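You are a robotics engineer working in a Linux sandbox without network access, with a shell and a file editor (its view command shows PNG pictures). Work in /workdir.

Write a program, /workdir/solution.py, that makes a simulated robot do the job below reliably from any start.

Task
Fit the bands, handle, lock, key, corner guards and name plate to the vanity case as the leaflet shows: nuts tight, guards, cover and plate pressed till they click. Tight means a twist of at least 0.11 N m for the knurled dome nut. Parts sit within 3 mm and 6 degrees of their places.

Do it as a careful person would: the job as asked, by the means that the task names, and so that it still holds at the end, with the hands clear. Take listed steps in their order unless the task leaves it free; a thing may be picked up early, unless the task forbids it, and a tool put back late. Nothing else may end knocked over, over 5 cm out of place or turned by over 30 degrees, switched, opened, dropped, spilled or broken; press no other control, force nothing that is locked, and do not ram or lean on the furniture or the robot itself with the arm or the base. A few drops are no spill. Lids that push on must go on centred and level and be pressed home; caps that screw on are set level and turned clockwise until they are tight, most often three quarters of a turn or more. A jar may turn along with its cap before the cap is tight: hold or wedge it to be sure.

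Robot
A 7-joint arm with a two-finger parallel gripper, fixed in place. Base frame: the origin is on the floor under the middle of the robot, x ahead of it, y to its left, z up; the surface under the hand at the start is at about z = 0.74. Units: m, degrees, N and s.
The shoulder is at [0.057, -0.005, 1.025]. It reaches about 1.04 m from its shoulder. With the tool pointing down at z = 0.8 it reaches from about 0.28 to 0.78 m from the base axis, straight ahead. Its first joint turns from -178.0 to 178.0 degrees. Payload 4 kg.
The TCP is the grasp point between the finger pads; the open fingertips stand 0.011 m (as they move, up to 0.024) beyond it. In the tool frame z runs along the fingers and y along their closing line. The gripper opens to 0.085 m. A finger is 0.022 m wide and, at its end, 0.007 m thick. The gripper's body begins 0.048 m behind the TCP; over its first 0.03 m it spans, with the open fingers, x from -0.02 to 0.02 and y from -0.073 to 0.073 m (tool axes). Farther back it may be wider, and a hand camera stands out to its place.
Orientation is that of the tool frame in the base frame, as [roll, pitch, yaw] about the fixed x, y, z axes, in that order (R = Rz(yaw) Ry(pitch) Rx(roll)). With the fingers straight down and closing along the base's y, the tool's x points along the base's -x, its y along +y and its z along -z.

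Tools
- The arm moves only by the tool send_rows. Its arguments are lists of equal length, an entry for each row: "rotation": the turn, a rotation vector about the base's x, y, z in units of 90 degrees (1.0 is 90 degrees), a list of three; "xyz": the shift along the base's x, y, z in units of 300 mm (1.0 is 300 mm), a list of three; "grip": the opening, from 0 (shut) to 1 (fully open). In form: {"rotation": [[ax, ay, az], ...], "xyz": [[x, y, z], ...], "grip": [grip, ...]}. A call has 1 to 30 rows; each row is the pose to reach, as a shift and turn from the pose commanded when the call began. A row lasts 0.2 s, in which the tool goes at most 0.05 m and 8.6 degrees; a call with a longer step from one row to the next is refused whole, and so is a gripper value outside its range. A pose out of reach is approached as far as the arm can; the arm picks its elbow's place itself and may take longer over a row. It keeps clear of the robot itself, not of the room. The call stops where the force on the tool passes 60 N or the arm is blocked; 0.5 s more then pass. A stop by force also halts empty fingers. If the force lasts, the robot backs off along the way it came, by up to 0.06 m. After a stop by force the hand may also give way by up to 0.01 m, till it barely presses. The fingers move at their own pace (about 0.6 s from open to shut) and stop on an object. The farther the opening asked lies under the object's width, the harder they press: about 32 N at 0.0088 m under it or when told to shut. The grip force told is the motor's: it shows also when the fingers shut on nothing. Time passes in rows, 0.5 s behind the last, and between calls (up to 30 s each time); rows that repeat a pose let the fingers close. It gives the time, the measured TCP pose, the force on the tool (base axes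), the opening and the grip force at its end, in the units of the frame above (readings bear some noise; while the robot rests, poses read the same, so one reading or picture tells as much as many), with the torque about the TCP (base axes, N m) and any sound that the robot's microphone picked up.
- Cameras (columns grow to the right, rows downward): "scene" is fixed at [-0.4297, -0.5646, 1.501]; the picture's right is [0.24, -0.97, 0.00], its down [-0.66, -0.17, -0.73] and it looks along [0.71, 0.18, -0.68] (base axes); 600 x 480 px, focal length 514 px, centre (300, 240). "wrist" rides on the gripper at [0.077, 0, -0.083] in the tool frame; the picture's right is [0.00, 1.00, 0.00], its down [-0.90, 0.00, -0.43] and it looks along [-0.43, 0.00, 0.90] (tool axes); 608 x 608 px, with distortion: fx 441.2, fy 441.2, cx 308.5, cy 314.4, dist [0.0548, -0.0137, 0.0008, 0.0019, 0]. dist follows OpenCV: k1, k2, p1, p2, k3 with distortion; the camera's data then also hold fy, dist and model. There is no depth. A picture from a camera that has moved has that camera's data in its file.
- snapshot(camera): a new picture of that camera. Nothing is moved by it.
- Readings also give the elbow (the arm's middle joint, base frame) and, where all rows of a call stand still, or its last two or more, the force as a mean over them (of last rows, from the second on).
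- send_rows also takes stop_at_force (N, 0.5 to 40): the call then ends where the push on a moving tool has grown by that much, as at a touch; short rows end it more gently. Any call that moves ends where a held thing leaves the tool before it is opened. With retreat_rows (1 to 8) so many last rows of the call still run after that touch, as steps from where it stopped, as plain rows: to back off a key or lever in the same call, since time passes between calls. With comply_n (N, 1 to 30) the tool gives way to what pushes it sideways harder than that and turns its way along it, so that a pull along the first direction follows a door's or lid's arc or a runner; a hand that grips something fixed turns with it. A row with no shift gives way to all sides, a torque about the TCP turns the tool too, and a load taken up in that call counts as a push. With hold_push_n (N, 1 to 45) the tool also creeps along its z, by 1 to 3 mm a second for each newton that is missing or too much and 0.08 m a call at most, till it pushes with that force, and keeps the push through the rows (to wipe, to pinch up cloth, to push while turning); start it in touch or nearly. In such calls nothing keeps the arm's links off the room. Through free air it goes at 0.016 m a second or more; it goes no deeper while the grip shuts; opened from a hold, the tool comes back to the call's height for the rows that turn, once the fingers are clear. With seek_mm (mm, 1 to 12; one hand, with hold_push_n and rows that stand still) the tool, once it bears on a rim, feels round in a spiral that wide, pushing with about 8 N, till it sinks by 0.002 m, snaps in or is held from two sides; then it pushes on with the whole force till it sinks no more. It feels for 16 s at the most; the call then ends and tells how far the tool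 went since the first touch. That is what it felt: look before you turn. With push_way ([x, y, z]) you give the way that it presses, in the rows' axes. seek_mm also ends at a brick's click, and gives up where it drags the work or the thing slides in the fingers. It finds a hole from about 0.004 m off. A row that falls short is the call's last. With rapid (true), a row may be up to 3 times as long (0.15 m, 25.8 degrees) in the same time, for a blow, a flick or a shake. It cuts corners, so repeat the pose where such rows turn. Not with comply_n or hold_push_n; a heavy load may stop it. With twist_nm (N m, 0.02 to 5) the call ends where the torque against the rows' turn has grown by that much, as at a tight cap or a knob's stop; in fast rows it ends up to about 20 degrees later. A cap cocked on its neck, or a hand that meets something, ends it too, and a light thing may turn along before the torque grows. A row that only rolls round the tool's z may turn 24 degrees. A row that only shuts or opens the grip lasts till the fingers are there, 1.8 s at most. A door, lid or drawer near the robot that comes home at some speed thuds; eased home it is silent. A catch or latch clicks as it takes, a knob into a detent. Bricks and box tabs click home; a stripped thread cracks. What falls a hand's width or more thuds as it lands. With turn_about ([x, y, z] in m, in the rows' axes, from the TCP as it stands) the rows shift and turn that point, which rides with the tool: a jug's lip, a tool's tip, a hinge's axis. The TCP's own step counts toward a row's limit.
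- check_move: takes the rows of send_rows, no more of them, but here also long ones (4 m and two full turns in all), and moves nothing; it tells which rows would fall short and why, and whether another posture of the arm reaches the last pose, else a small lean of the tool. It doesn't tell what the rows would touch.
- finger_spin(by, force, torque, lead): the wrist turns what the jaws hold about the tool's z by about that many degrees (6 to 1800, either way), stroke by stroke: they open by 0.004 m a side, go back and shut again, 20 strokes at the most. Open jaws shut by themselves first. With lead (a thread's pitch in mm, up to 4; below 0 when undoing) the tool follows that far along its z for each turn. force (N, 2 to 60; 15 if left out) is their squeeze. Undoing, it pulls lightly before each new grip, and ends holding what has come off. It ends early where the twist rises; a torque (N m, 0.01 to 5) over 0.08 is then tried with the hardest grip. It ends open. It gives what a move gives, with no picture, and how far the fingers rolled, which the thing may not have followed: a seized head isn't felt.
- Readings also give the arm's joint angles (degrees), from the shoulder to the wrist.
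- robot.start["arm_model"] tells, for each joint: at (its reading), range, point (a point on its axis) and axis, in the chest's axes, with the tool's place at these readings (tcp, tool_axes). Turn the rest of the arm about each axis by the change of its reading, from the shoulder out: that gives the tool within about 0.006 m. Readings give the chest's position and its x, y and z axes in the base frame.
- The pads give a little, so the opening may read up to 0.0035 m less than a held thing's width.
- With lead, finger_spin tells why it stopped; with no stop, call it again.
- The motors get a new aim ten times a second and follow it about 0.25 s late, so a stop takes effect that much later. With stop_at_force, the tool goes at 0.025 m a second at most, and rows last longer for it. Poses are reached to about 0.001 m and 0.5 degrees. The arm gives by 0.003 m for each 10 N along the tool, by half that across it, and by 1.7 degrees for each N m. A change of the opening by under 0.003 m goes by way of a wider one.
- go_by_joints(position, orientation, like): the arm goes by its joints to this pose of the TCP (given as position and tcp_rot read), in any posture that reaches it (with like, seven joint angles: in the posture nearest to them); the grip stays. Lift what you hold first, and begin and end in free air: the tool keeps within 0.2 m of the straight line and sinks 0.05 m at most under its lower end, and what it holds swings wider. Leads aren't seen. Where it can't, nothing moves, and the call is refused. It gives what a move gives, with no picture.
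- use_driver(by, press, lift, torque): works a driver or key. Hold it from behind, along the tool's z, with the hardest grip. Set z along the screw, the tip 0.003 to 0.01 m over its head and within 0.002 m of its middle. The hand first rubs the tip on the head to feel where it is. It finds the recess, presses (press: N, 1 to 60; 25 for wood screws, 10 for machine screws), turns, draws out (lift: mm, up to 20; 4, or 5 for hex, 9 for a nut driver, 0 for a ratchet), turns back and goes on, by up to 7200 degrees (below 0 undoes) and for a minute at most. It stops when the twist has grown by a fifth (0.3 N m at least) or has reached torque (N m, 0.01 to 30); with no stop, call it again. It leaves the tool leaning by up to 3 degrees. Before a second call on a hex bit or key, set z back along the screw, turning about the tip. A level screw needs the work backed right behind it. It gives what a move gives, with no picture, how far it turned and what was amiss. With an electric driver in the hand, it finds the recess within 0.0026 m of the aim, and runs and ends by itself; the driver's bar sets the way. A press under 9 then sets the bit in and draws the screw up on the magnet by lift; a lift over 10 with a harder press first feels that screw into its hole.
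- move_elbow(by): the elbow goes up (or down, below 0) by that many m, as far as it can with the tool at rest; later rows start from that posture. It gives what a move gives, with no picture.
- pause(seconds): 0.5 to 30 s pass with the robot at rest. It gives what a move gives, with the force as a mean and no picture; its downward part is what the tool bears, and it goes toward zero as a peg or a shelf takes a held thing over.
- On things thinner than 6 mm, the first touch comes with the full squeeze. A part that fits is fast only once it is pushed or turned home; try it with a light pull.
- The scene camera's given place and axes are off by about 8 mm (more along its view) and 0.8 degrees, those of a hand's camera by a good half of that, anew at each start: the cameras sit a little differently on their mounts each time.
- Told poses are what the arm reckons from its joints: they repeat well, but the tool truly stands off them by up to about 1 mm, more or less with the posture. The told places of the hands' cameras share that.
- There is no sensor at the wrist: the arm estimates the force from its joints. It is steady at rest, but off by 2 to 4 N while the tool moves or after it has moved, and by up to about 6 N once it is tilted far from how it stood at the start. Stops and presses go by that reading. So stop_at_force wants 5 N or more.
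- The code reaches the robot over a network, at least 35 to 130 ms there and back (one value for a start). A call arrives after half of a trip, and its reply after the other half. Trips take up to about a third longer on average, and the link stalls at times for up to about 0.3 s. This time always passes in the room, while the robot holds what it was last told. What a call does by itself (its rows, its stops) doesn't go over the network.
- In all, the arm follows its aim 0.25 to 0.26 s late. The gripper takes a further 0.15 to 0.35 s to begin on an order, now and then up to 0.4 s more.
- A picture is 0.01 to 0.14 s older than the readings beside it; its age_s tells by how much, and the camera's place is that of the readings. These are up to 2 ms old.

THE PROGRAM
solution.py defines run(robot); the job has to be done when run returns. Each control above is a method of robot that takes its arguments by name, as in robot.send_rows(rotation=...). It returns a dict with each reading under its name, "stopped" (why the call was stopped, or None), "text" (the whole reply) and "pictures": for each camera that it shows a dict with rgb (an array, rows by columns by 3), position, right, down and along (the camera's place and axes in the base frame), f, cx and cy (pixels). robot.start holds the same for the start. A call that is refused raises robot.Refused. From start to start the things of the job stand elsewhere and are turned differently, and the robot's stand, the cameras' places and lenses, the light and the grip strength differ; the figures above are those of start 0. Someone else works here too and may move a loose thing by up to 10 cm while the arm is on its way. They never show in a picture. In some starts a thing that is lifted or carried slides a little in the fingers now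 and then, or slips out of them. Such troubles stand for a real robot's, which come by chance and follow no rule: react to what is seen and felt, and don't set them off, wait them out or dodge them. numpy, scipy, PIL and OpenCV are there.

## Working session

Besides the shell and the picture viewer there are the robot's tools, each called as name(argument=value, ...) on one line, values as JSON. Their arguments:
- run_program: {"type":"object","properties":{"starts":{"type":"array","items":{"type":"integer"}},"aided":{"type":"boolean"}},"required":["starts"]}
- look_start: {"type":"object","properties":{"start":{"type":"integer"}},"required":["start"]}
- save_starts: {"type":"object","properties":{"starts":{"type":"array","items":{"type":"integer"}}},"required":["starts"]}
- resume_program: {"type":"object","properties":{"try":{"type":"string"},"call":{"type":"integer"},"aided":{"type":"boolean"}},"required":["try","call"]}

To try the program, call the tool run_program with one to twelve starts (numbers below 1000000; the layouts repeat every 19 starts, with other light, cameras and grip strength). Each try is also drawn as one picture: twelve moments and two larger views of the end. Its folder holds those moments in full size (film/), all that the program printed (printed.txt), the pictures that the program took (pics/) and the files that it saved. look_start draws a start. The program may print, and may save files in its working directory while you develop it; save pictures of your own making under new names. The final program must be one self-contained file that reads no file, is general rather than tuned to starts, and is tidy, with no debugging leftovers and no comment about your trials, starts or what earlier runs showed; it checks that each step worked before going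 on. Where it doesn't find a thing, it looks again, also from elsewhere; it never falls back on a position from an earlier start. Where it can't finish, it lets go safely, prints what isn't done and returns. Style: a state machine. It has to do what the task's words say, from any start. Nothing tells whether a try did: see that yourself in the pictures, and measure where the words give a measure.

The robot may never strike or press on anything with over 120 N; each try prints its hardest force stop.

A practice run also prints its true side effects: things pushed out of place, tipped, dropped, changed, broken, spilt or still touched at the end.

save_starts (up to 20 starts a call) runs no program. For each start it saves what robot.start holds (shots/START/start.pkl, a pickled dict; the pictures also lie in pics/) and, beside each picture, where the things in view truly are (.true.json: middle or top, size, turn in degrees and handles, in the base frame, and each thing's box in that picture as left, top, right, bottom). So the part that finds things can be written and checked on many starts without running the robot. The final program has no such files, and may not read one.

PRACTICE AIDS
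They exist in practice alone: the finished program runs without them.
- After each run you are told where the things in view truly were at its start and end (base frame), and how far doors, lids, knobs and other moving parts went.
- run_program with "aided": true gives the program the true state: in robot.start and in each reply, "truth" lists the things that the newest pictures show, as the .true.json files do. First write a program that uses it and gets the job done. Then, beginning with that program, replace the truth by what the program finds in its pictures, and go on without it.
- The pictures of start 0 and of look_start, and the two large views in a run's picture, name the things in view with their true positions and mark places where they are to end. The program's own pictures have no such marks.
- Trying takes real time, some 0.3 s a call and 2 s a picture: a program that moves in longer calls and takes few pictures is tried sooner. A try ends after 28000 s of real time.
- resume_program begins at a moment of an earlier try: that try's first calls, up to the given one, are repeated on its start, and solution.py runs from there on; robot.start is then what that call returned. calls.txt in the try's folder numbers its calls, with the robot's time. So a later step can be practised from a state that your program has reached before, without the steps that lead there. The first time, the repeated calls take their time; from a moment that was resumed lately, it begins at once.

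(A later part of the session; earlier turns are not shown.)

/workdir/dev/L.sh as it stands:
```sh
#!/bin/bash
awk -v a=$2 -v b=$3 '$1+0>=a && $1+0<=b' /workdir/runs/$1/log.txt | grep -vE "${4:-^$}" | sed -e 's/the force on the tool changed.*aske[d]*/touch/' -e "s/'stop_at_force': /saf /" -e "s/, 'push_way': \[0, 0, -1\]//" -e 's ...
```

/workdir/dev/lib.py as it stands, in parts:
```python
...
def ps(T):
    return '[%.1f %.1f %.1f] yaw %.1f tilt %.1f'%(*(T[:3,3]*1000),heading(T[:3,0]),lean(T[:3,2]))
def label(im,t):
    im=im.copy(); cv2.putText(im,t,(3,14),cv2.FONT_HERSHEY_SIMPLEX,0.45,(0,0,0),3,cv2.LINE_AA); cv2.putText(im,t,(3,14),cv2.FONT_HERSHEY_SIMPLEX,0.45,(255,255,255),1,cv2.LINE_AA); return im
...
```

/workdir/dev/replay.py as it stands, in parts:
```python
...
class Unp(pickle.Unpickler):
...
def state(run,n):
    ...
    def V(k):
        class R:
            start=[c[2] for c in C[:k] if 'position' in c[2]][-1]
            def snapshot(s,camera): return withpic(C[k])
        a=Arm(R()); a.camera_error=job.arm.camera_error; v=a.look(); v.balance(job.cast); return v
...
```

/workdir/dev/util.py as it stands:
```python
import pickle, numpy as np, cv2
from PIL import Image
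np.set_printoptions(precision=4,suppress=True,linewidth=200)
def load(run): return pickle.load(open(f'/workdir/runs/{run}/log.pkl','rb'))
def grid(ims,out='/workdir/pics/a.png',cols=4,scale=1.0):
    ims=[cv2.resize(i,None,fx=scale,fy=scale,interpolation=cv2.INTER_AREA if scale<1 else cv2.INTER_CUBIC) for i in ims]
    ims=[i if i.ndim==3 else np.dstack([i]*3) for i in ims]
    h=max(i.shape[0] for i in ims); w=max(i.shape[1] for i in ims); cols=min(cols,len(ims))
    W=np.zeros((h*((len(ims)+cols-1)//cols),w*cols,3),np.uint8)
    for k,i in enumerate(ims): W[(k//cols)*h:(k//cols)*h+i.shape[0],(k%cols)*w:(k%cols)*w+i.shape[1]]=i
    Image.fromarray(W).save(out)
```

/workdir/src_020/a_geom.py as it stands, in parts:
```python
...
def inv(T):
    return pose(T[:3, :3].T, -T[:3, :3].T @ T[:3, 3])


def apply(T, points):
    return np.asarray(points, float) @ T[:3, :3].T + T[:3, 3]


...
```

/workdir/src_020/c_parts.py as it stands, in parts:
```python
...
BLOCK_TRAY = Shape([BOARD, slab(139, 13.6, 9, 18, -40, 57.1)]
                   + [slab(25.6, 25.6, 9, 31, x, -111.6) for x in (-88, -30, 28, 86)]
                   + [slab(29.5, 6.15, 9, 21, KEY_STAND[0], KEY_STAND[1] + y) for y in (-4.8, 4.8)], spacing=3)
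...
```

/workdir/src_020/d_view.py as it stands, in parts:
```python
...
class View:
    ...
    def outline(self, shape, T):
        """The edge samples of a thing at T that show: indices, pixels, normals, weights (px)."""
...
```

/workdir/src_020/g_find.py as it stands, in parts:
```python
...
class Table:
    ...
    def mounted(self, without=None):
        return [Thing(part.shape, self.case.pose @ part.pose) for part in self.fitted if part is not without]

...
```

```bash
cd /workdir && dev/L.sh 020_start4 45 52 'refine|==|mem'; echo;  dev/L.sh 020_start4 100 128 'refine|==|mem'; echo;  dev/L.sh 020_start4 210 218 'refine|==|mem'; echo; dev/L.sh 020_start4 268 296 'refine|==|mem'
```

```text
45 105s    . rows 7 {saf 8} w18.7 F [ 0.7  0.7 -2.9] z812.3 q -110,64,-3,57,-47,57,58 
46 107s    . rows 4  w18.7 F [-0.4  0.7 -1.3] z910.3 q -110,56,-1,54,-44,64,50 
47 110s    . go_by_joints 0  w8.8 F [4.  5.8 3.3] z1072.2 q -57,21,1,75,-11,76,15  thing left the tool; the commanded pose is now the measured o heard=thud
47 110s SETBACK ALIGN corner guard the part has slipped out of the fingers
48 111s    . pause 0 {'seconds': 0.5} w8.8 F [ 0.5  1.9 -0.3] z1068.9 q -57,22,2,75,-10,76,16 
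49 113s    . rows 4  w8.8 F [ 1.1  0.3 -0.7] z965.5 q -63,29,3,84,-15,66,19 
49 113s SETBACK SEARCH corner guard the arm has fallen short of its aim
50 114s    . pause 0 {'seconds': 0.5} w8.8 F [ 1.4  0.2 -1.3] z965.7 q -63,28,3,84,-15,66,19 
51 116s    . rows 6  w8.8 F [ 0.5  0.8 -0.3] z851.3 q -59,36,11,97,-7,62,7 
52 117s    . rows 1  w85.3 F [ 0.6  0.8 -0.2] z851.2 q -59,36,11,97,-7,62,7 

100 194s    . rows 13 {saf 6} w18.7 F [2.1 2.3 0.5] z854.6 q -77,50,1,67,-23,62,-84 in row 13: the force on the tool changed by as much as was ask heard=snap
100 194s lowered corner guard [-0.19 -0.50 0.79 | 0.2 -0.3 -0.2] 1 stopped in row 13: t
101 196s    . rows 1  w23.7 F [ 0.7  1.2 -0.8] z854.5 q -78,50,0,67,-23,63,-83 
102 197s    . rows 3  w23.7 F [ 1.1  1.6 -1.6] z888.2 q -79,48,1,65,-22,67,-83 
103 197s case Fit(0.76 832 [428.1 -512.6 824.6 y-128.8 t0.0]) [0.18 -0.05 -0.02 | 0.0 0.0 0.0]
103 197s fitted corner guard Fit(0.82 500 [268.4 -576.5 824.0 y141.6 t0.2]) [-0.37 -0.25 0.41 | -0.0 -0.2 0.3]
104 199s    . rows 6  w23.7 F [2.1 1.2 0.8] z853.3 q -73,47,12,72,-6,73,-89 
105 200s    . rows 1  w85.3 F [1.9 1.4 0.8] z853.1 q -73,47,13,72,-6,73,-89 
107 203s    . rows 8  w85.3 F [ 0.8  1.5 -0.2] z833.0 q -56,54,11,73,19,76,-69 
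108 203s match corner guard Fit(0.84 882 [104.0 -502.2 771.1 y-104.7 t41.8])
108 203s grasp corner guard 19 [-13.0 -10.9 28.1 y-105.0 t180.0] 25.000 2.047 [-150.0 85.0 -1.0 y90.0 t0.0] [588.3 -448.9 823.5 y-38.8 t0.0]
109 205s    . rows 1  w25.2 F [ 1.1  1.1 -0.2] z833.5 q -56,54,11,73,19,76,-69 
110 207s    . rows 3  w25.2 F [ 0.5  1.2 -1.1] z909.7 q -55,48,12,69,19,85,-65 
110 207s    REFUSED go_by_joints it found no way there; nothing moved
111 214s    . rows 30  w25.2 F [ 0.2  1.4 -1.1] z896.4 q -107,30,-10,111,-48,43,-35 
112 216s    . rows 11  w25.2 F [ 1.6 -0.1 -1. ] z910.0 q -122,23,-13,126,-78,30,-19 
113 218s    . rows 4  w25.2 F [ 0.7  1.1 -0.5] z805.4 q -119,41,-10,130,-111,32,21 
114 218s before grasp Fit(0.66 1375 [103.9 -501.8 770.2 y-104.1 t42.2]) (0.615 497.151)
115 219s    . rows 1  w25.2 F [ 0.5  0.7 -0.2] z792.2 q -118,43,-10,129,-114,32,24 
116 220s    . rows 5 {saf 8} w25.2 F [-0.3  1.6 -0.2] z779.5 q -115,45,-9,128,-118,33,26 
116 220s at grasp [0.28 0.01 0.01 | -0.1 0.1 -0.0]
117 222s    . rows 1  w18.7 F [0.  1.7 0. ] z779.5 q -115,45,-9,128,-118,33,26 
118 224s    . rows 7 {saf 8} w18.7 F [ 0.6  0.3 -2.1] z809.7 q -118,41,-12,128,-112,29,18 
119 225s    . rows 4  w18.7 F [ 0.4  0.5 -1.9] z909.4 q -121,25,-17,124,-78,27,-22 
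120 231s    . go_by_joints 0  w18.7 F [ 1.4  0.6 -1.9] z1123.9 q -107,13,2,76,0,89,-18 
121 236s    . go_by_joints 0  w18.7 F [ 1.3  1.3 -1.2] z914.2 q -41,60,1,30,-1,89,-102 
122 236s held Fit(0.74 391 [591.7 -448.2 886.0 y-40.4 t3.9]) [-1.62 0.48 0.13 | 3.4 2.3 1.8] alt 0.947 0.880 [-2.41 0.35 1.60 | 3.0 1.2 1.1]
122 236s case Fit(0.96 901 [428.5 -512.6 824.6 y-128.8 t0.0]) [-0.30 0.23 0.06 | 0.0 0.0 -0.1]
122 236s SETBACK ALIGN corner guard the corner guard cannot be fitted as it is held
123 238s    . pause 0 {'seconds': 0.5} w18.7 F [ 1.2  1.5 -1.4] z914.4 q -41,60,1,30,-1,89,-102 
123 238s SETBACK ALIGN corner guard the place is out of reach
124 239s    . pause 0 {'seconds': 0.5} w18.7 F [ 1.3  1.5 -1.4] z914.4 q -41,60,1,30,-1,89,-102 
125 242s    . go_by_joints 0  w18.7 F [ 1.8  0.9 -0.9] z1124.2 q -39,13,2,76,0,90,-101 
126 247s    . go_by_joints 0  w18.7 F [ 1.2 -0.5 -1.7] z909.6 q -103,29,3,113,-76,36,-31 
127 248s    . rows 4  w18.7 F [ 1.7  0.6 -0.8] z813.9 q -106,42,0,116,-98,33,-4 
128 249s    . rows 1  w18.7 F [ 0.2  1.5 -1.9] z808.7 q -106,43,0,116,-100,34,-2 

210 398s    . rows 5 {saf 8} w31.2 F [ 2.1  0.8 -1.2] z780.8 q -70,52,-4,127,137,54,-151 
210 398s at grasp [-0.24 0.26 0.63 | -0.1 -0.1 -0.2]
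211 399s    . rows 1  w18.7 F [ 1.5  0.4 -1.6] z780.9 q -71,52,-4,127,137,55,-151 
212 401s    . rows 7 {saf 8} w18.7 F [ 1.2 -0.1 -2. ] z811.6 q -70,47,-3,127,135,50,-149 
213 403s    . rows 6  w18.7 F [ 1.1  0.8 -2.1] z970.3 q -64,21,3,123,106,31,-112 
214 411s    . go_by_joints 0  w18.7 F [ 0.7  0.1 -1.1] z970.1 q -64,56,-1,30,-1,81,10 
215 412s    . rows 2  w18.7 F [0.7 1.8 0.3] z916.5 q -64,61,0,29,-1,77,10 
216 412s held Fit(0.75 310 [400.2 -685.5 886.6 y-128.6 t2.5]) [-0.61 0.36 0.82 | 1.4 1.8 -0.0] alt 0.938 0.892 [-2.09 0.12 3.12 | 0.4 2.6 0.3]
216 412s case Fit(0.96 433 [427.8 -513.0 824.7 y-128.9 t0.0]) [0.58 0.10 0.07 | -0.0 0.0 -0.1]
216 412s SETBACK ALIGN corner guard the corner guard cannot be fitted as it is held
217 413s    . pause 0 {'seconds': 0.5} w18.7 F [ 0.9  1.  -0.9] z916.3 q -64,61,0,29,-1,77,10 
217 413s SETBACK ALIGN corner guard the place is out of reach
218 414s    . pause 0 {'seconds': 0.5} w18.7 F [ 1.   1.  -0.7] z916.3 q -64,61,0,29,-1,77,10 

268 511s held Fit(0.77 3290 [471.7 -458.4 892.9 y51.0 t0.1]) [0.15 0.06 -0.71 | 0.1 0.3 -0.1] alt 0.919 0.849 [0.15 0.06 -0.76 | 0.1 0.4 -0.1]
268 511s case Fit(0.96 1193 [427.8 -512.8 825.0 y-128.8 t0.0]) [0.03 -0.04 0.32 | -0.0 0.0 0.0]
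269 513s    . rows 2  w28.1 F [0.6 1.7 0.8] z874.4 q -48,50,-1,60,1,69,8 
270 513s held Fit(0.74 3317 [472.5 -459.0 854.1 y51.0 t0.2]) [0.75 -0.01 -0.45 | 0.1 -0.0 -0.0] alt 0.881 0.816 [0.75 -0.01 -0.46 | 0.1 -0.0 -0.0]
270 513s case Fit(0.95 958 [428.1 -512.5 824.3 y-128.9 t0.0]) [-0.40 0.03 -0.66 | 0.0 -0.0 -0.0]
271 515s    . rows 1  w28.1 F [0.4 1.4 0.1] z870.5 q -48,50,-1,61,1,68,8 
272 518s    . rows 15 {saf 6} w28.1 F [1.3 0.5 2.5] z849.3 q -48,51,-1,62,1,66,8 in row 14: the force on the tool changed by as much as was ask
272 518s lowered band [-0.14 -0.27 4.72 | -0.1 -0.2 -0.0] 0 stopped in row 14: t
273 536s    . rows 4 {'hold_push_n': 8, 'seek_mm': 2} w28.1 F [ 4.2 -2.1  8.2] z849.3 q -48,51,0,63,0,65,9  the tool went since the first touch=[0.0, 0.0002, 0.0]
274 536s    . rows 1  w28.1 F [ 5. -3.  4.] z849.3 q -48,51,0,63,0,65,8 
274 536s SOUGHT band [0.09 -0.27 4.73 | -0.4 0.0 0.3] 0 
275 536s held Fit(0.73 3263 [471.9 -457.8 828.9 y51.4 t0.4]) [-0.43 0.02 0.15 | 0.0 0.1 -0.1] alt 0.893 0.836 [-0.79 0.03 0.31 | 0.0 0.1 -0.1]
275 536s seated [0.07 0.15 4.58 | -0.5 0.0 0.3]
276 539s    . rows 1  w32.8 F [0.9 1.8 0.6] z849.3 q -48,51,0,63,0,65,8 
277 540s    . rows 3  w32.8 F [ 1.   0.4 -1.5] z879.7 q -48,49,0,61,0,69,9 
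278 540s case Fit(0.81 1422 [427.7 -512.4 824.4 y-128.8 t0.0]) [0.16 -0.39 0.05 | -0.0 -0.0 0.1]
278 540s fitted band Fit(0.78 2767 [471.0 -457.5 825.0 y51.4 t0.6]) [-0.07 0.58 0.61 | -0.6 -0.1 0.2]
279 544s    . rows 12  w32.8 F [1.1 1.  0. ] z895.7 q -31,35,-14,89,-5,53,10 
280 545s    . rows 1  w84.8 F [ 1.   1.2 -1.1] z895.4 q -31,35,-14,89,-5,53,10 
282 548s    . rows 8  w84.8 F [ 1.   1.1 -0.4] z894.4 q -16,28,-14,101,20,41,24 
283 548s match band Fit(0.71 4357 [583.4 -101.5 758.8 y44.5 t0.9])
283 548s grasp band 28 [-0.0 0.0 21.6 y-90.0 t180.0] 40.000 0.000 [70.00 0.00 0.00 | 0.0 0.0 0.0] [383.8 -566.9 824.4 y51.2 t0.0]
284 549s    . rows 1  w40.0 F [ 0.8  0.6 -0.1] z894.5 q -16,28,-14,101,20,40,24 
285 552s    . rows 12  w40.0 F [0.6 0.9 0.1] z814.7 q -10,44,2,86,-2,49,-32 
286 552s before grasp Fit(0.65 6929 [583.5 -101.3 758.8 y44.5 t0.0]) (0.751 2728.935)
287 554s    . rows 1  w40.0 F [0.6 0.8 0.4] z798.5 q -10,45,2,86,-2,47,-32 
288 555s    . rows 5 {saf 8} w40.0 F [ 1.7  1.2 -0.2] z779.9 q -10,47,2,87,-2,45,-32 
288 555s at grasp [-0.67 0.05 0.50 | 0.2 0.0 0.1]
289 556s    . rows 1  w28.1 F [ 1.8  1.2 -0.9] z780.3 q -10,47,2,87,-2,45,-32 
290 558s    . rows 7 {saf 8} w28.1 F [ 1.2  0.2 -2.3] z810.5 q -9,44,2,86,-2,49,-32 
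291 560s    . rows 4  w28.1 F [ 1.8  0.7 -0.9] z909.7 q -9,36,3,80,-1,63,-33 
292 562s    . go_by_joints 0  w16.1 F [-0.5 -0.9 -0.7] z913.2 q -31,44,1,65,-1,71,-10  thing left the tool; the commanded pose is now the measured o heard=thud
292 562s SETBACK ALIGN band the part has slipped out of the fingers
293 563s    . pause 0 {'seconds': 0.5} w17.9 F [ 1.3  0.2 -0.7] z912.8 q -30,44,1,65,-1,70,-10 
294 565s    . rows 3  w17.9 F [ 1.4  0.9 -1.9] z973.4 q -31,44,-1,53,0,82,0 
294 565s SETBACK SEARCH band the arm has fallen short of its aim
295 566s    . pause 0 {'seconds': 0.5} w17.9 F [ 1.3  0.6 -1.7] z974.0 q -31,44,-1,53,0,82,0 
296 567s    . rows 5  w17.9 F [ 1.1  0.5 -0.8] z1110.7 q -30,47,0,21,0,111,0 
```

```bash
cd /workdir && cat > dev/t21.py <<'E'
"overlay of the room model: run n [k...]"
from replay import *
from util import grid
import sys
ims=[]
for spec in sys.argv[1:]:
    run,n=spec.split(':'); n=int(n); job=state(run,n); k=[k for k in job.shots if k<=n][-1]; v=job.V(k); im=v.rgb.copy(); t=job.table
    print(run,job.at,k,[(('rail','block')[x.shape is BLOCK_TRAY],ps(x.pose)) for x in t.trays])
    for things,col in ((t.trays,(0,255,255)),(t.loose,(255,0,255)),(t.fixtures[1:],(0,0,255)),([t.case]+t.mounted(),(255,255,255))):
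        for x in things:
            if apply(inv(v.camera),x.middle)[2]<0.02: continue
            for q in v.outline(x.shape,x.pose)[1]: cv2.circle(im,(int(q[0]*16),int(q[1]*16)),12,col,-1,cv2.LINE_AA,4)
    ims.append(label(im,spec))
grid(ims,cols=3,scale=0.8)
E
./py dev/t21.py 020_start1:138 020_start1:143 020_start13:119 020_start10:136 020_start3:36 020_start9:94
```

```text
020_start1 (138, 'PICK') 138 [('rail', '[683.9 -177.0 739.9] yaw -131.2 tilt 0.1'), ('block', '[128.8 -574.4 740.2] yaw -135.1 tilt 0.1')]
020_start1 (138, 'PICK') 143 [('rail', '[683.9 -177.0 739.9] yaw -131.2 tilt 0.1'), ('block', '[128.8 -574.4 740.2] yaw -135.1 tilt 0.1')]
020_start13 (116, 'PICK') 119 [('rail', '[580.0 -110.3 739.7] yaw -143.6 tilt 0.1'), ('block', '[165.7 -547.8 740.3] yaw -136.3 tilt 0.1')]
020_start10 (136, 'RECOVER') 136 [('rail', '[603.0 -93.5 740.5] yaw -123.3 tilt 0.1'), ('block', '[98.9 -529.2 740.3] yaw -131.5 tilt 0.2')]
020_start3 (36, 'RECOVER') 36 [('block', '[446.7 -264.0 740.2] yaw -90.0 tilt 0.1'), ('rail', '[444.6 313.7 740.0] yaw -90.8 tilt 0.1')]
020_start9 (91, 'PICK') 94 [('rail', '[441.3 532.7 741.1] yaw -89.1 tilt 0.3'), ('block', '[440.0 -126.1 739.7] yaw -93.5 tilt 0.3')]
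```

View /workdir/pics/a.png

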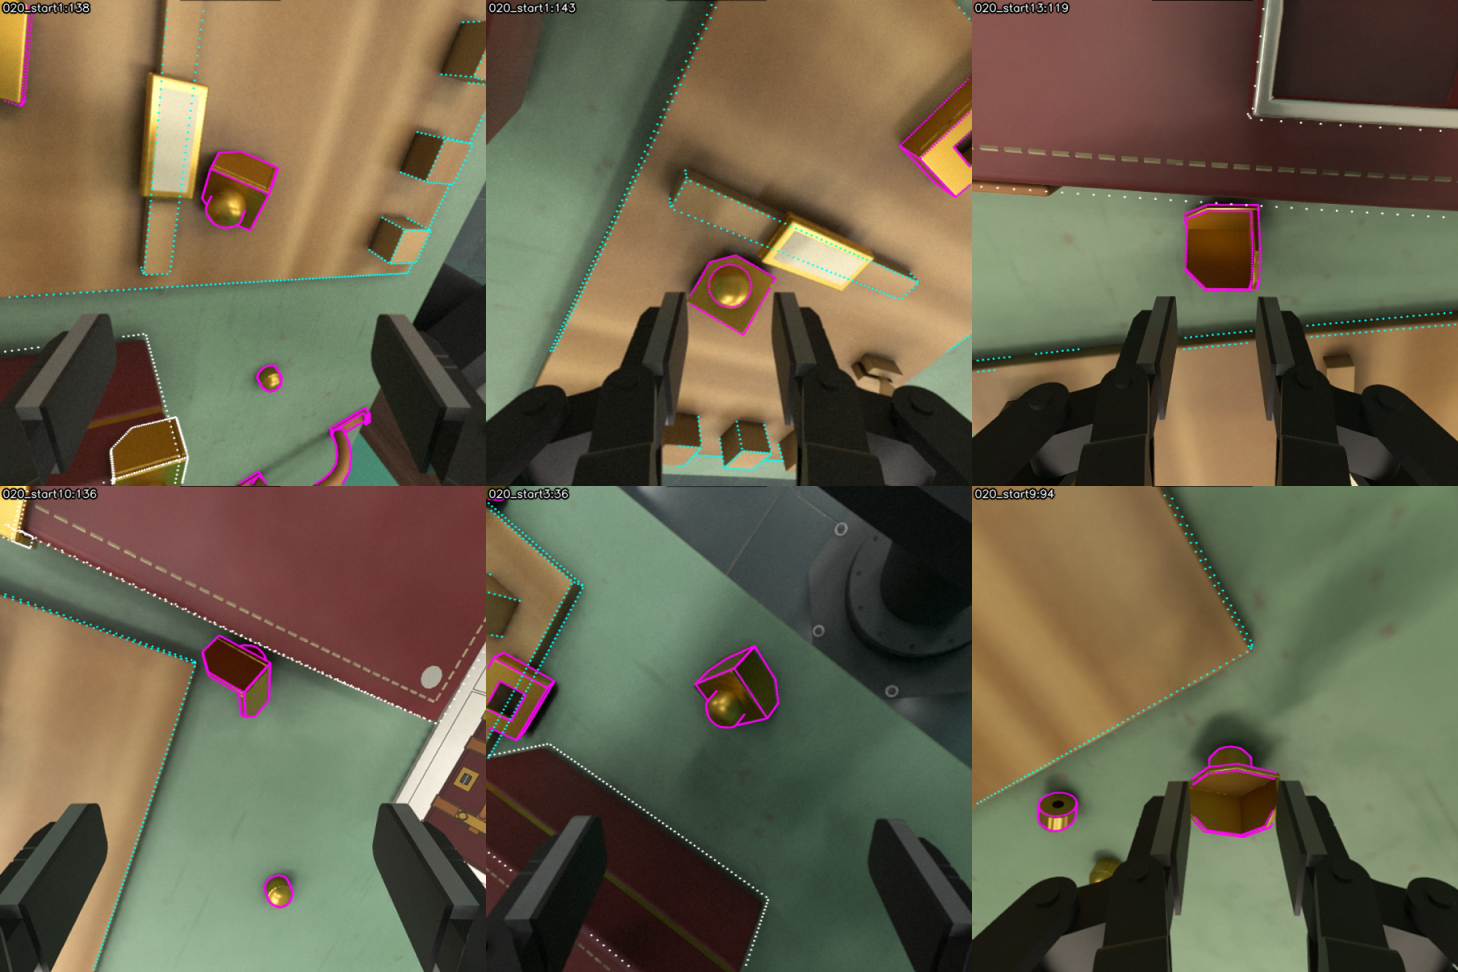

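```bash
cd /workdir && F='refine|==|mem|   \.'; dev/L.sh 020_start0 188 203 "$F" 150; echo; dev/L.sh 020_start0 812 850 "$F|<" 150; echo; dev/L.sh 020_start2 283 295 "$F" 150; echo; dev/L.sh 020_start2 700 762 "$F" 150
```

```text
190 350s held Fit(0.85 357 [403.3 -653.2 887.7 y-136.8 t0.3]) [0.72 -0.31 0.09 | 0.2 0.2 0.1] alt 0.995 0.926 [0.68 -0.30 0.16 | 0.2 0.2 0.1]
190 350s case Fit(0.98 147 [362.4 -481.8 825.2 y133.1 t0.0]) [-0.29 0.23 0.02 | -0.0 -0.0 -0.0]
192 351s held Fit(0.85 359 [402.9 -651.9 848.6 y-136.6 t0.2]) [-0.16 0.08 0.30 | -0.1 0.0 -0.3] alt 0.982 0.915 [-0.09 0.05 0.18 | -0.2 -0.0 -0.3]
192 351s case Fit(0.00 0 [362.4 -481.8 825.2 y133.1 t0.0]) [0.00 0.00 -0.01 | 0.0 -0.0 -0.0]
194 355s case anew Fit(0.85 1432 [362.6 -481.5 825.6 y133.1 t0.1])
194 355s SETBACK ALIGN corner guard the case has been moved
197 359s held Fit(0.85 359 [402.7 -651.8 886.9 y-136.8 t0.1]) [-0.08 -0.02 0.08 | -0.1 -0.1 0.1] alt 0.987 0.917 [-0.12 -0.01 0.13 | -0.1 -0.1 0.1]
197 359s case Fit(0.97 155 [362.5 -481.7 825.2 y133.1 t0.0]) [-0.11 0.27 0.03 | -0.0 0.0 -0.0]
199 361s held Fit(0.83 362 [402.8 -651.4 847.5 y-136.6 t0.3]) [-0.06 0.08 0.14 | 0.3 0.3 -0.1] alt 0.971 0.901 [0.04 0.05 0.00 | 0.2 0.2 -0.1]
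199 361s case Fit(0.00 0 [362.5 -481.7 825.2 y133.1 t0.0]) [0.00 0.00 -0.03 | 0.0 -0.0 -0.0]
201 364s case anew Fit(0.84 1433 [362.9 -481.6 825.7 y133.1 t0.0])
201 364s SETBACK ALIGN corner guard the case has been moved

812 1701s match lock cover Fit(0.91 1216 [82.1 -372.4 739.1 y122.7 t0.5])
812 1701s grasp lock cover 43 [-0.0 0.0 24.9 y90.0 t180.0] 55.000 0.648 [0.00 -56.00 0.00 | 0.0 0.0 0.0] [405.0 -440.8 825.4 y133.1 t0.0]
817 1714s before grasp Fit(0.84 1912 [82.2 -372.6 739.4 y122.6 t0.0]) (0.867 693.867)
819 1716s at grasp [-0.01 -0.42 0.30 | 0.1 -0.1 -0.1]
825 1725s held Fit(0.82 865 [405.2 -440.3 890.9 y133.1 t1.3]) [-0.50 0.09 0.44 | 0.1 -1.3 0.0] alt 0.981 0.911 [-0.55 0.10 0.50 | 0.1 -1.3 0.0]
825 1725s case Fit(0.93 687 [364.5 -479.5 825.5 y133.2 t0.0]) [-0.49 -0.03 0.05 | -0.0 -0.0 0.1]
827 1727s held Fit(0.83 865 [404.6 -441.5 852.5 y133.1 t0.3]) [0.02 -0.04 0.02 | 0.1 0.0 0.0] alt 0.992 0.923 [0.05 -0.05 -0.02 | 0.1 0.1 0.0]
827 1727s case Fit(0.90 417 [364.2 -479.7 825.3 y133.2 t0.0]) [0.05 0.38 -0.26 | 0.0 -0.0 0.0]
829 1731s lowered lock cover [0.00 0.40 9.57 | -0.1 0.3 -0.2] 0 stopped in row 12: t
830 1736s SOUGHT lock cover [0.12 -0.67 -1.03 | -0.6 0.1 -0.2] 1 stopped in row 4: it sank and bears again, or is held from two sides; the commanded p
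833 1739s case Fit(0.35 808 [363.8 -479.4 825.4 y133.3 t0.0]) [0.55 0.11 0.11 | -0.0 -0.0 0.0]
833 1739s fitted lock cover Fit(0.90 638 [405.0 -441.6 825.9 y133.3 t0.4]) [-0.20 0.25 0.67 | -0.4 0.0 0.0]
840 1749s match key Fit(0.38 553 [37.6 -660.2 748.7 y43.8 t3.0])
840 1749s SETBACK INSPECT key the key is not where it was
847 1758s stock 

285 485s held Fit(0.78 1280 [521.8 -379.4 881.9 y-134.6 t0.3]) [0.17 -0.02 -0.07 | -0.1 -0.0 -0.1] alt 0.902 0.832 [0.16 -0.02 -0.08 | -0.1 -0.0 -0.1]
285 485s case Fit(0.94 1434 [522.1 -379.4 824.8 y-134.8 t0.0]) [-0.18 -0.04 0.19 | -0.0 0.0 -0.0]
285 485s holder Fit(0.00 0 [571.5 -329.7 828.8 y45.2 t0.0]) [0.00 0.00 0.00 | 0.0 0.0 0.0]
285 485s holder Fit(0.91 508 [472.4 -428.6 828.8 y45.3 t0.0]) [0.08 0.67 0.01 | -0.0 0.0 0.1]
287 486s held Fit(0.84 1136 [521.7 -379.3 842.8 y-134.6 t0.2]) [0.01 0.01 0.01 | -0.0 -0.0 -0.0] alt 0.923 0.853 [0.03 0.00 0.05 | -0.0 -0.1 -0.0]
287 486s case Fit(0.94 1703 [522.2 -379.6 824.8 y-134.8 t0.1]) [0.06 0.17 0.03 | -0.0 -0.0 -0.0]
287 486s holder Fit(0.91 14 [572.0 -330.3 828.8 y44.8 t0.1]) [0.04 -0.61 0.00 | 0.0 -0.0 -0.4]
287 486s holder Fit(0.90 709 [472.3 -428.7 828.8 y45.3 t0.1]) [-0.03 0.72 0.00 | -0.0 0.0 0.1]
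289 490s lowered handle [0.55 0.49 3.07 | 0.0 0.3 0.3] 0 stopped in row 6: th
291 507s SOUGHT handle [-0.91 0.29 -0.52 | 0.3 -0.6 -0.1] 0 
292 507s held Fit(0.75 1160 [523.1 -378.6 832.6 y-134.9 t0.3]) [0.01 -0.07 -0.98 | -0.4 -0.5 -0.0] alt 0.895 0.826 [-0.36 -0.07 -1.55 | -0.4 -0.1 0.0]
292 507s seated [-1.27 0.06 0.46 | -0.1 -0.1 -0.1]
295 511s case Fit(0.94 1590 [522.0 -379.5 824.9 y-134.8 t0.0]) [0.12 -0.25 0.12 | 0.0 0.0 0.0]
295 511s fitted handle Fit(0.83 1062 [522.7 -378.6 832.9 y-134.9 t0.4]) [-1.15 -0.06 0.59 | -0.3 -0.1 -0.1]

701 1486s at grasp [-0.47 -0.23 -0.10 | 0.0 0.4 -0.0]
707 1495s held Fit(0.63 1031 [557.8 -413.9 871.7 y45.4 t12.0]) [-0.43 -0.06 0.37 | 0.1 -11.7 -0.2] alt 0.792 0.924 [0.42 -0.07 1.98 | 0.2 0.8 -0.1]
707 1495s SLID name plate
707 1495s case Fit(0.87 966 [520.4 -377.4 824.6 y-134.7 t0.1]) [0.01 0.16 -0.14 | 0.0 0.0 0.1]
709 1496s held Fit(0.80 999 [559.1 -415.7 833.6 y45.3 t0.6]) [-0.10 -0.01 0.05 | 0.1 0.3 0.0] alt 0.967 0.902 [-0.26 0.02 0.29 | 0.1 -0.1 0.0]
709 1496s case Fit(0.88 661 [520.7 -377.3 824.5 y-134.8 t0.0]) [-0.26 0.08 -0.12 | 0.0 -0.0 -0.1]
711 1499s lowered name plate [-0.17 0.16 -0.07 | 0.2 -0.2 0.1] 1 stopped in row 5: th
714 1502s case Fit(0.63 809 [520.9 -377.0 824.8 y-134.7 t0.0]) [-0.37 -0.03 0.29 | -0.0 0.0 0.1]
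714 1502s fitted name plate Fit(0.80 799 [559.1 -415.4 825.0 y45.5 t0.1]) [-0.38 -0.17 0.23 | -0.1 -0.1 0.2]
721 1512s match lock cover Fit(0.89 1256 [414.4 -272.8 738.9 y67.6 t0.2])
721 1512s grasp lock cover 43 [-0.0 0.0 24.9 y-90.0 t180.0] 55.000 0.579 [0.00 -56.00 0.00 | 0.0 0.0 0.0] [481.1 -337.6 824.8 y45.3 t0.0]
724 1515s before grasp Fit(0.86 1945 [414.5 -272.8 739.0 y67.5 t0.0]) (0.940 689.332)
726 1518s at grasp [-0.07 0.01 0.27 | 0.1 -0.1 -0.2]
732 1526s held Fit(0.84 872 [481.1 -337.9 890.7 y45.1 t2.2]) [0.21 0.01 0.34 | -0.1 -1.8 0.1] alt 0.998 0.928 [0.21 0.01 0.35 | -0.1 -1.9 0.0]
732 1526s case Fit(0.86 740 [520.5 -376.9 824.7 y-134.7 t0.0]) [0.26 -0.36 -0.02 | -0.0 -0.0 -0.0]
734 1527s held Fit(0.84 872 [480.9 -336.9 852.0 y45.1 t0.2]) [-0.03 -0.02 0.05 | -0.1 0.1 -0.1] alt 1.012 0.942 [0.01 -0.01 -0.01 | -0.1 0.1 -0.0]
734 1527s case Fit(0.88 417 [520.6 -377.2 824.9 y-134.8 t0.0]) [0.10 0.25 0.19 | -0.0 -0.0 -0.0]
736 1531s lowered lock cover [0.37 -0.31 9.01 | 0.1 -0.1 -0.1] 0 stopped in row 11: t
737 1537s SOUGHT lock cover [-0.13 0.35 -1.49 | 0.5 -0.1 -0.0] 1 stopped in row 4: it sank and bears again, or is held from two sides; the commanded p
740 1540s case Fit(0.33 808 [519.0 -378.5 824.7 y-134.8 t0.0]) [2.06 -0.21 -0.23 | 0.0 -0.0 0.0]
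740 1540s fitted lock cover Fit(0.91 495 [480.7 -338.1 824.9 y45.3 t0.7]) [-0.35 -0.17 -0.10 | 0.7 0.1 0.1]
745 1546s match key Fit(0.50 564 [123.6 -520.5 748.9 y-133.1 t2.8])
745 1546s grasp key 2.200 [0.0 0.0 46.0 y0.0 t180.0] 14.200 0.005 [0.00 -56.00 9.00 | 0.0 0.0 0.0] [480.8 -337.7 834.0 y-134.8 t0.0]
750 1556s before grasp Fit(0.74 819 [123.4 -520.5 748.6 y-132.9 t2.8]) (0.889 255.874)
752 1559s at grasp [0.36 -0.08 0.31 | -0.0 0.0 -0.0]
756 1566s held Fit(0.84 148 [482.3 -336.3 890.9 y-134.7 t2.4]) [0.00 0.35 0.03 | -0.0 -2.2 -0.1] alt 0.925 0.855 [-0.07 0.35 0.13 | -0.0 -2.3 -0.1]
756 1566s case Fit(0.95 514 [520.5 -377.0 824.6 y-134.7 t0.0]) [-0.02 -0.20 -0.35 | 0.0 -0.0 0.1]
756 1566s holder Fit(0.69 205 [480.4 -337.9 824.6 y45.2 t0.0]) [-0.42 0.01 0.00 | 0.0 -0.0 -0.1]
758 1567s held Fit(0.87 150 [481.0 -338.4 851.9 y-134.6 t1.2]) [-0.12 -0.03 0.10 | 0.2 1.1 -0.0] alt 0.999 0.863 [1.25 0.02 -2.17 | 0.2 0.8 -0.1]
758 1567s case Fit(0.94 335 [520.6 -377.1 824.6 y-134.7 t0.0]) [-0.02 0.19 0.06 | 0.0 0.0 0.1]
758 1567s holder Fit(0.71 164 [480.5 -338.3 824.6 y44.8 t0.0]) [-0.59 -0.21 -0.00 | 0.0 -0.0 -0.5]
760 1570s lowered key [0.18 0.30 10.02 | 0.2 -0.0 0.1] 0 stopped in row 6: th
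761 1572s SOUGHT key [-0.18 0.22 0.32 | 0.1 0.1 0.1] 0 stopped in row 4: it sank and bears again, or is held from two sides; the commanded pose is now
762 1572s held Fit(0.90 99 [480.7 -338.3 834.0 y-134.5 t0.1]) [0.01 0.01 -0.00 | 0.0 -0.0 -0.0] alt 0.976 0.884 [-10.3 -0.0 -0.6 y0.2 t22.5]
762 1572s seated [-0.19 0.22 0.32 | 0.2 0.1 0.1]
```

```bash
cd /workdir && F='refine|==|mem|   \.'; dev/L.sh 020_start9 236 251 "$F" 150;  dev/L.sh 020_start9 298 303 "refine|==" 150; echo; dev/L.sh 020_start9 338 400 "$F" 150; echo; dev/L.sh 020_start9 660 674 "$F" 150
```

```text
237 431s match saddle Fit(0.91 1342 [516.9 568.5 759.1 y90.9 t1.4])
237 431s grasp saddle 22 [-0.0 -2.6 23.4 y-90.0 t168.0] 34.000 0.893 [-70.00 0.00 4.00 | 0.0 0.0 0.0] [392.9 147.3 829.2 y-159.7 t0.0]
240 435s before grasp Fit(0.85 2138 [516.8 568.4 759.1 y90.9 t0.0]) (0.885 797.362)
244 440s at grasp [-0.30 -0.30 2.14 | 0.1 0.1 0.1]
250 455s held Fit(0.80 1008 [392.5 147.5 893.2 y-159.7 t0.6]) [0.59 -0.19 -0.35 | 0.1 0.6 0.0] alt 0.937 0.874 [0.71 -0.20 -0.51 | 0.1 0.7 -0.0]
250 455s case Fit(0.96 907 [458.0 171.7 825.3 y20.3 t0.0]) [-0.44 0.24 0.02 | -0.0 0.0 0.0]
250 455s SETBACK ALIGN saddle the saddle cannot be fitted as it is held
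298 536s    . rows 5 {saf 8} w34.6 F [-0.1 -0.4  1.1] z781.8 q 62,72,2,33,20,63,111 
298 536s at grasp [0.38 -0.25 0.78 | 0.1 0.1 -0.2]
299 537s    . rows 1  w22.1 F [-0.1 -0.5  1.3] z782.5 q 62,72,2,33,20,63,111 
300 539s    . rows 7 {saf 8} w22.1 F [ 0.1  0.3 -0.2] z812.2 q 62,70,1,32,20,66,112 
301 543s    . rows 15  w22.1 F [-0.1  1.1  1.1] z917.5 q 47,37,18,83,13,65,71 
302 543s held Fit(0.83 794 [522.8 195.9 894.1 y20.4 t0.2]) [-0.39 -0.30 -0.62 | -0.1 -0.1 -0.0] alt 0.929 0.859 [-0.34 -0.31 -0.71 | -0.1 -0.1 -0.0]
302 543s case Fit(0.85 1386 [458.0 172.1 825.2 y20.4 t0.1]) [-0.11 0.12 -0.36 | 0.1 -0.0 0.0]
302 543s SETBACK ALIGN saddle there is no free way for the hand
303 544s    . pause 0 {'seconds': 0.5} w22.1 F [0.4 1.  0.7] z917.3 q 47,37,18,83,13,65,71 

338 592s held Fit(0.80 880 [523.9 196.0 830.1 y20.3 t0.2]) [0.01 0.01 -0.03 | 0.0 0.2 0.0] alt 0.908 0.840 [-0.06 0.02 0.09 | -0.0 0.1 0.0]
338 592s seated [-0.07 -0.05 0.82 | 0.1 -0.0 -0.1]
341 595s case Fit(0.91 1436 [458.1 171.8 825.1 y20.3 t0.0]) [-0.14 0.12 -0.17 | -0.0 0.0 -0.0]
341 595s fitted saddle Fit(0.84 743 [524.1 195.9 829.9 y20.3 t0.3]) [0.19 -0.32 0.84 | 0.3 0.0 -0.1]
346 602s match handle Fit(0.83 1788 [625.7 529.4 741.2 y84.9 t0.2])
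346 602s grasp handle 14 [-4.7 0.0 54.9 y-180.0 t162.0] 26.000 1.436 [0.00 0.00 7.40 | 0.0 0.0 0.0] [458.1 171.8 832.5 y-159.7 t0.0]
351 616s before grasp Fit(0.80 2946 [626.0 529.2 740.7 y85.0 t0.0]) (0.851 1162.382)
353 619s at grasp [0.13 0.26 0.23 | -0.3 -0.1 0.1]
359 633s held Fit(0.75 1132 [458.2 171.8 882.7 y-159.7 t0.7]) [-0.18 -0.03 -0.53 | 0.5 0.3 -0.1] alt 0.816 0.746 [-0.18 -0.04 -0.61 | 0.5 0.2 -0.1]
359 633s case Fit(0.91 1569 [458.2 171.9 825.3 y20.3 t0.1]) [0.10 0.07 0.27 | 0.0 -0.0 -0.0]
359 633s holder Fit(0.82 247 [393.0 147.8 829.2 y20.2 t0.1]) [0.54 0.07 -0.00 | -0.0 0.0 -0.1]
359 633s holder Fit(0.94 400 [524.4 195.5 829.4 y20.3 t0.1]) [0.32 -0.85 0.00 | -0.0 0.0 -0.0]
361 634s held Fit(0.74 1138 [459.2 171.4 843.9 y-159.1 t1.5]) [-0.40 0.24 0.29 | -0.5 1.5 -0.4] alt 0.799 0.733 [0.19 -0.18 -1.04 | 0.2 -1.0 0.2]
361 634s case Fit(0.89 1645 [458.4 172.0 825.4 y20.3 t0.1]) [0.20 0.09 0.10 | -0.0 -0.0 -0.0]
361 634s holder Fit(0.89 51 [392.77 148.08 829.29 | 0.0 -0.1 19.9]) [0.19 0.28 -0.00 | -0.0 0.0 -0.4]
361 634s holder Fit(0.88 1011 [524.6 195.7 829.5 y20.3 t0.1]) [0.31 -0.79 -0.02 | 0.0 0.0 -0.0]
363 638s lowered handle [0.05 0.03 2.41 | 0.0 -0.0 -0.2] 0 stopped in row 6: th
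365 655s SOUGHT handle [-2.44 -1.11 -1.10 | -0.2 -0.0 0.2] 0 
366 655s held Fit(0.73 1057 [461.7 174.2 832.1 y-159.7 t2.2]) [-0.42 -0.05 -0.20 | -0.0 2.1 0.1] alt 0.779 0.709 [1.36 -0.39 -2.29 | 0.3 -0.2 0.6]
366 655s seated [-3.63 -1.11 -0.74 | -0.1 2.1 0.0]
369 658s case Fit(0.92 1510 [458.2 172.0 825.3 y20.3 t0.1]) [-0.11 0.04 -0.11 | -0.0 0.0 0.0]
369 658s fitted handle Fit(0.75 1059 [461.1 174.4 833.2 y-160.2 t0.3]) [-3.53 -1.22 0.45 | -0.2 0.1 -0.5]
374 668s case Fit(0.83 3413 [458.3 172.0 824.5 y20.3 t0.1]) [0.08 -0.06 -0.83 | 0.0 0.0 -0.0]
374 668s fitted handle Fit(0.79 1711 [461.3 174.2 832.7 y-160.0 t0.2]) [-3.52 -1.01 0.78 | 0.2 -0.2 -0.3]
374 668s SETBACK VERIFY handle the handle does not sit in its place
379 675s match handle Fit(0.82 1739 [461.5 174.0 832.8 y-159.8 t0.7])
379 675s grasp handle 14 [0.0 0.0 55.7 y-180.0 t180.0] 26.000 0.000 [0.00 0.00 7.40 | 0.0 0.0 0.0] [458.3 172.0 831.9 y-159.7 t0.1]
382 680s before grasp Fit(0.80 2675 [461.3 174.3 832.7 y-160.2 t0.0]) (0.850 1001.623)
384 682s at grasp [-0.13 0.19 -0.12 | -0.1 0.0 0.1]
388 686s held Fit(0.74 1259 [458.4 172.4 883.4 y-159.6 t0.3]) [0.27 -0.06 -0.67 | 0.1 0.3 -0.2] alt 0.856 0.786 [0.19 -0.06 -0.79 | 0.1 0.4 -0.2]
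388 686s case Fit(0.94 1478 [458.3 172.3 825.6 y20.3 t0.1]) [0.12 0.31 1.13 | -0.0 0.0 0.0]
388 686s holder Fit(0.87 22 [392.5 148.7 829.5 y20.5 t0.1]) [0.08 0.68 0.00 | 0.0 -0.0 0.2]
388 686s holder Fit(0.94 492 [524.8 196.8 829.7 y20.2 t0.1]) [0.85 -0.17 -0.00 | -0.0 -0.0 -0.1]
390 688s held Fit(0.73 1248 [458.9 172.9 843.9 y-159.6 t0.3]) [-0.08 -0.04 0.05 | -0.0 0.0 0.1] alt 0.859 0.791 [-0.07 -0.04 0.06 | -0.0 0.0 0.1]
390 688s case Fit(0.92 1734 [458.4 172.1 825.6 y20.3 t0.1]) [-0.04 -0.25 0.03 | -0.0 -0.1 0.0]
390 688s holder Fit(0.81 6 [392.7 147.7 829.5 y20.3 t0.1]) [0.00 0.00 0.00 | 0.0 0.0 0.0]
390 688s holder Fit(0.91 704 [524.9 196.5 829.8 y20.1 t0.1]) [0.89 -0.20 -0.01 | 0.0 -0.0 -0.3]
392 691s lowered handle [-0.46 -0.52 0.37 | 0.0 0.2 -0.0] 0 stopped in row 6: th
393 691s held Fit(0.71 1214 [458.9 173.0 833.6 y-159.7 t0.5]) [-0.12 0.00 -0.17 | 0.2 0.1 0.0] alt 0.855 0.785 [-0.12 0.00 -0.17 | 0.2 0.1 0.0]
393 691s seated [-0.41 -0.69 0.53 | -0.2 0.3 -0.1]
396 694s case Fit(0.93 1589 [458.2 172.2 825.2 y20.3 t0.1]) [-0.09 0.21 -0.45 | -0.0 0.0 -0.0]
396 694s fitted handle Fit(0.80 1093 [459.1 173.0 832.9 y-159.7 t0.2]) [-1.12 -0.44 0.31 | -0.2 -0.0 -0.1]

664 1306s held Fit(0.69 188 [532.9 169.8 893.9 y-39.3 t0.1]) [-0.23 -0.25 -0.19 | -0.0 0.0 -0.0] alt 0.850 0.818 [0.77 -0.33 -1.33 | -0.0 6.0 -0.0]
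664 1306s case Fit(0.95 1366 [458.0 170.8 825.3 y20.7 t0.1]) [0.23 -0.23 0.10 | -0.0 -0.1 0.1]
666 1308s held Fit(0.73 188 [533.8 169.4 854.9 y-39.4 t0.1]) [0.42 0.03 -0.12 | -0.0 0.0 -0.0] alt 0.916 0.872 [0.73 -0.04 -0.69 | 0.0 5.4 -0.0]
666 1308s case Fit(0.96 1381 [457.9 170.7 825.1 y20.7 t0.0]) [-0.08 -0.08 -0.25 | -0.0 0.0 -0.0]
668 1310s lowered nut [0.13 -0.12 6.90 | -0.2 0.0 0.0] 0 stopped in row 5: th
669 1310s held Fit(0.62 189 [533.5 169.0 848.1 y-39.3 t0.1]) [0.23 -0.04 -0.15 | -0.0 0.0 -0.0] alt 0.823 0.826 [1.50 -0.22 -2.19 | 0.0 6.6 -0.0]
669 1310s SLID nut
669 1310s seated [2.27 0.10 9.12 | -0.2 -6.6 0.0]
669 1310s SETBACK INSERT nut the nut does not go in
673 1315s held Fit(0.76 185 [532.9 169.9 892.6 y-39.2 t0.4]) [-0.11 -0.06 0.17 | 0.0 -0.0 -0.0] alt 0.910 0.847 [-0.66 0.06 0.89 | 0.0 -2.3 -0.0]
673 1315s case Fit(0.95 1352 [457.9 170.9 824.9 y20.7 t0.1]) [0.11 0.23 -0.13 | 0.0 -0.0 0.0]
673 1315s SETBACK ALIGN nut the nut cannot be fitted as it is held
```

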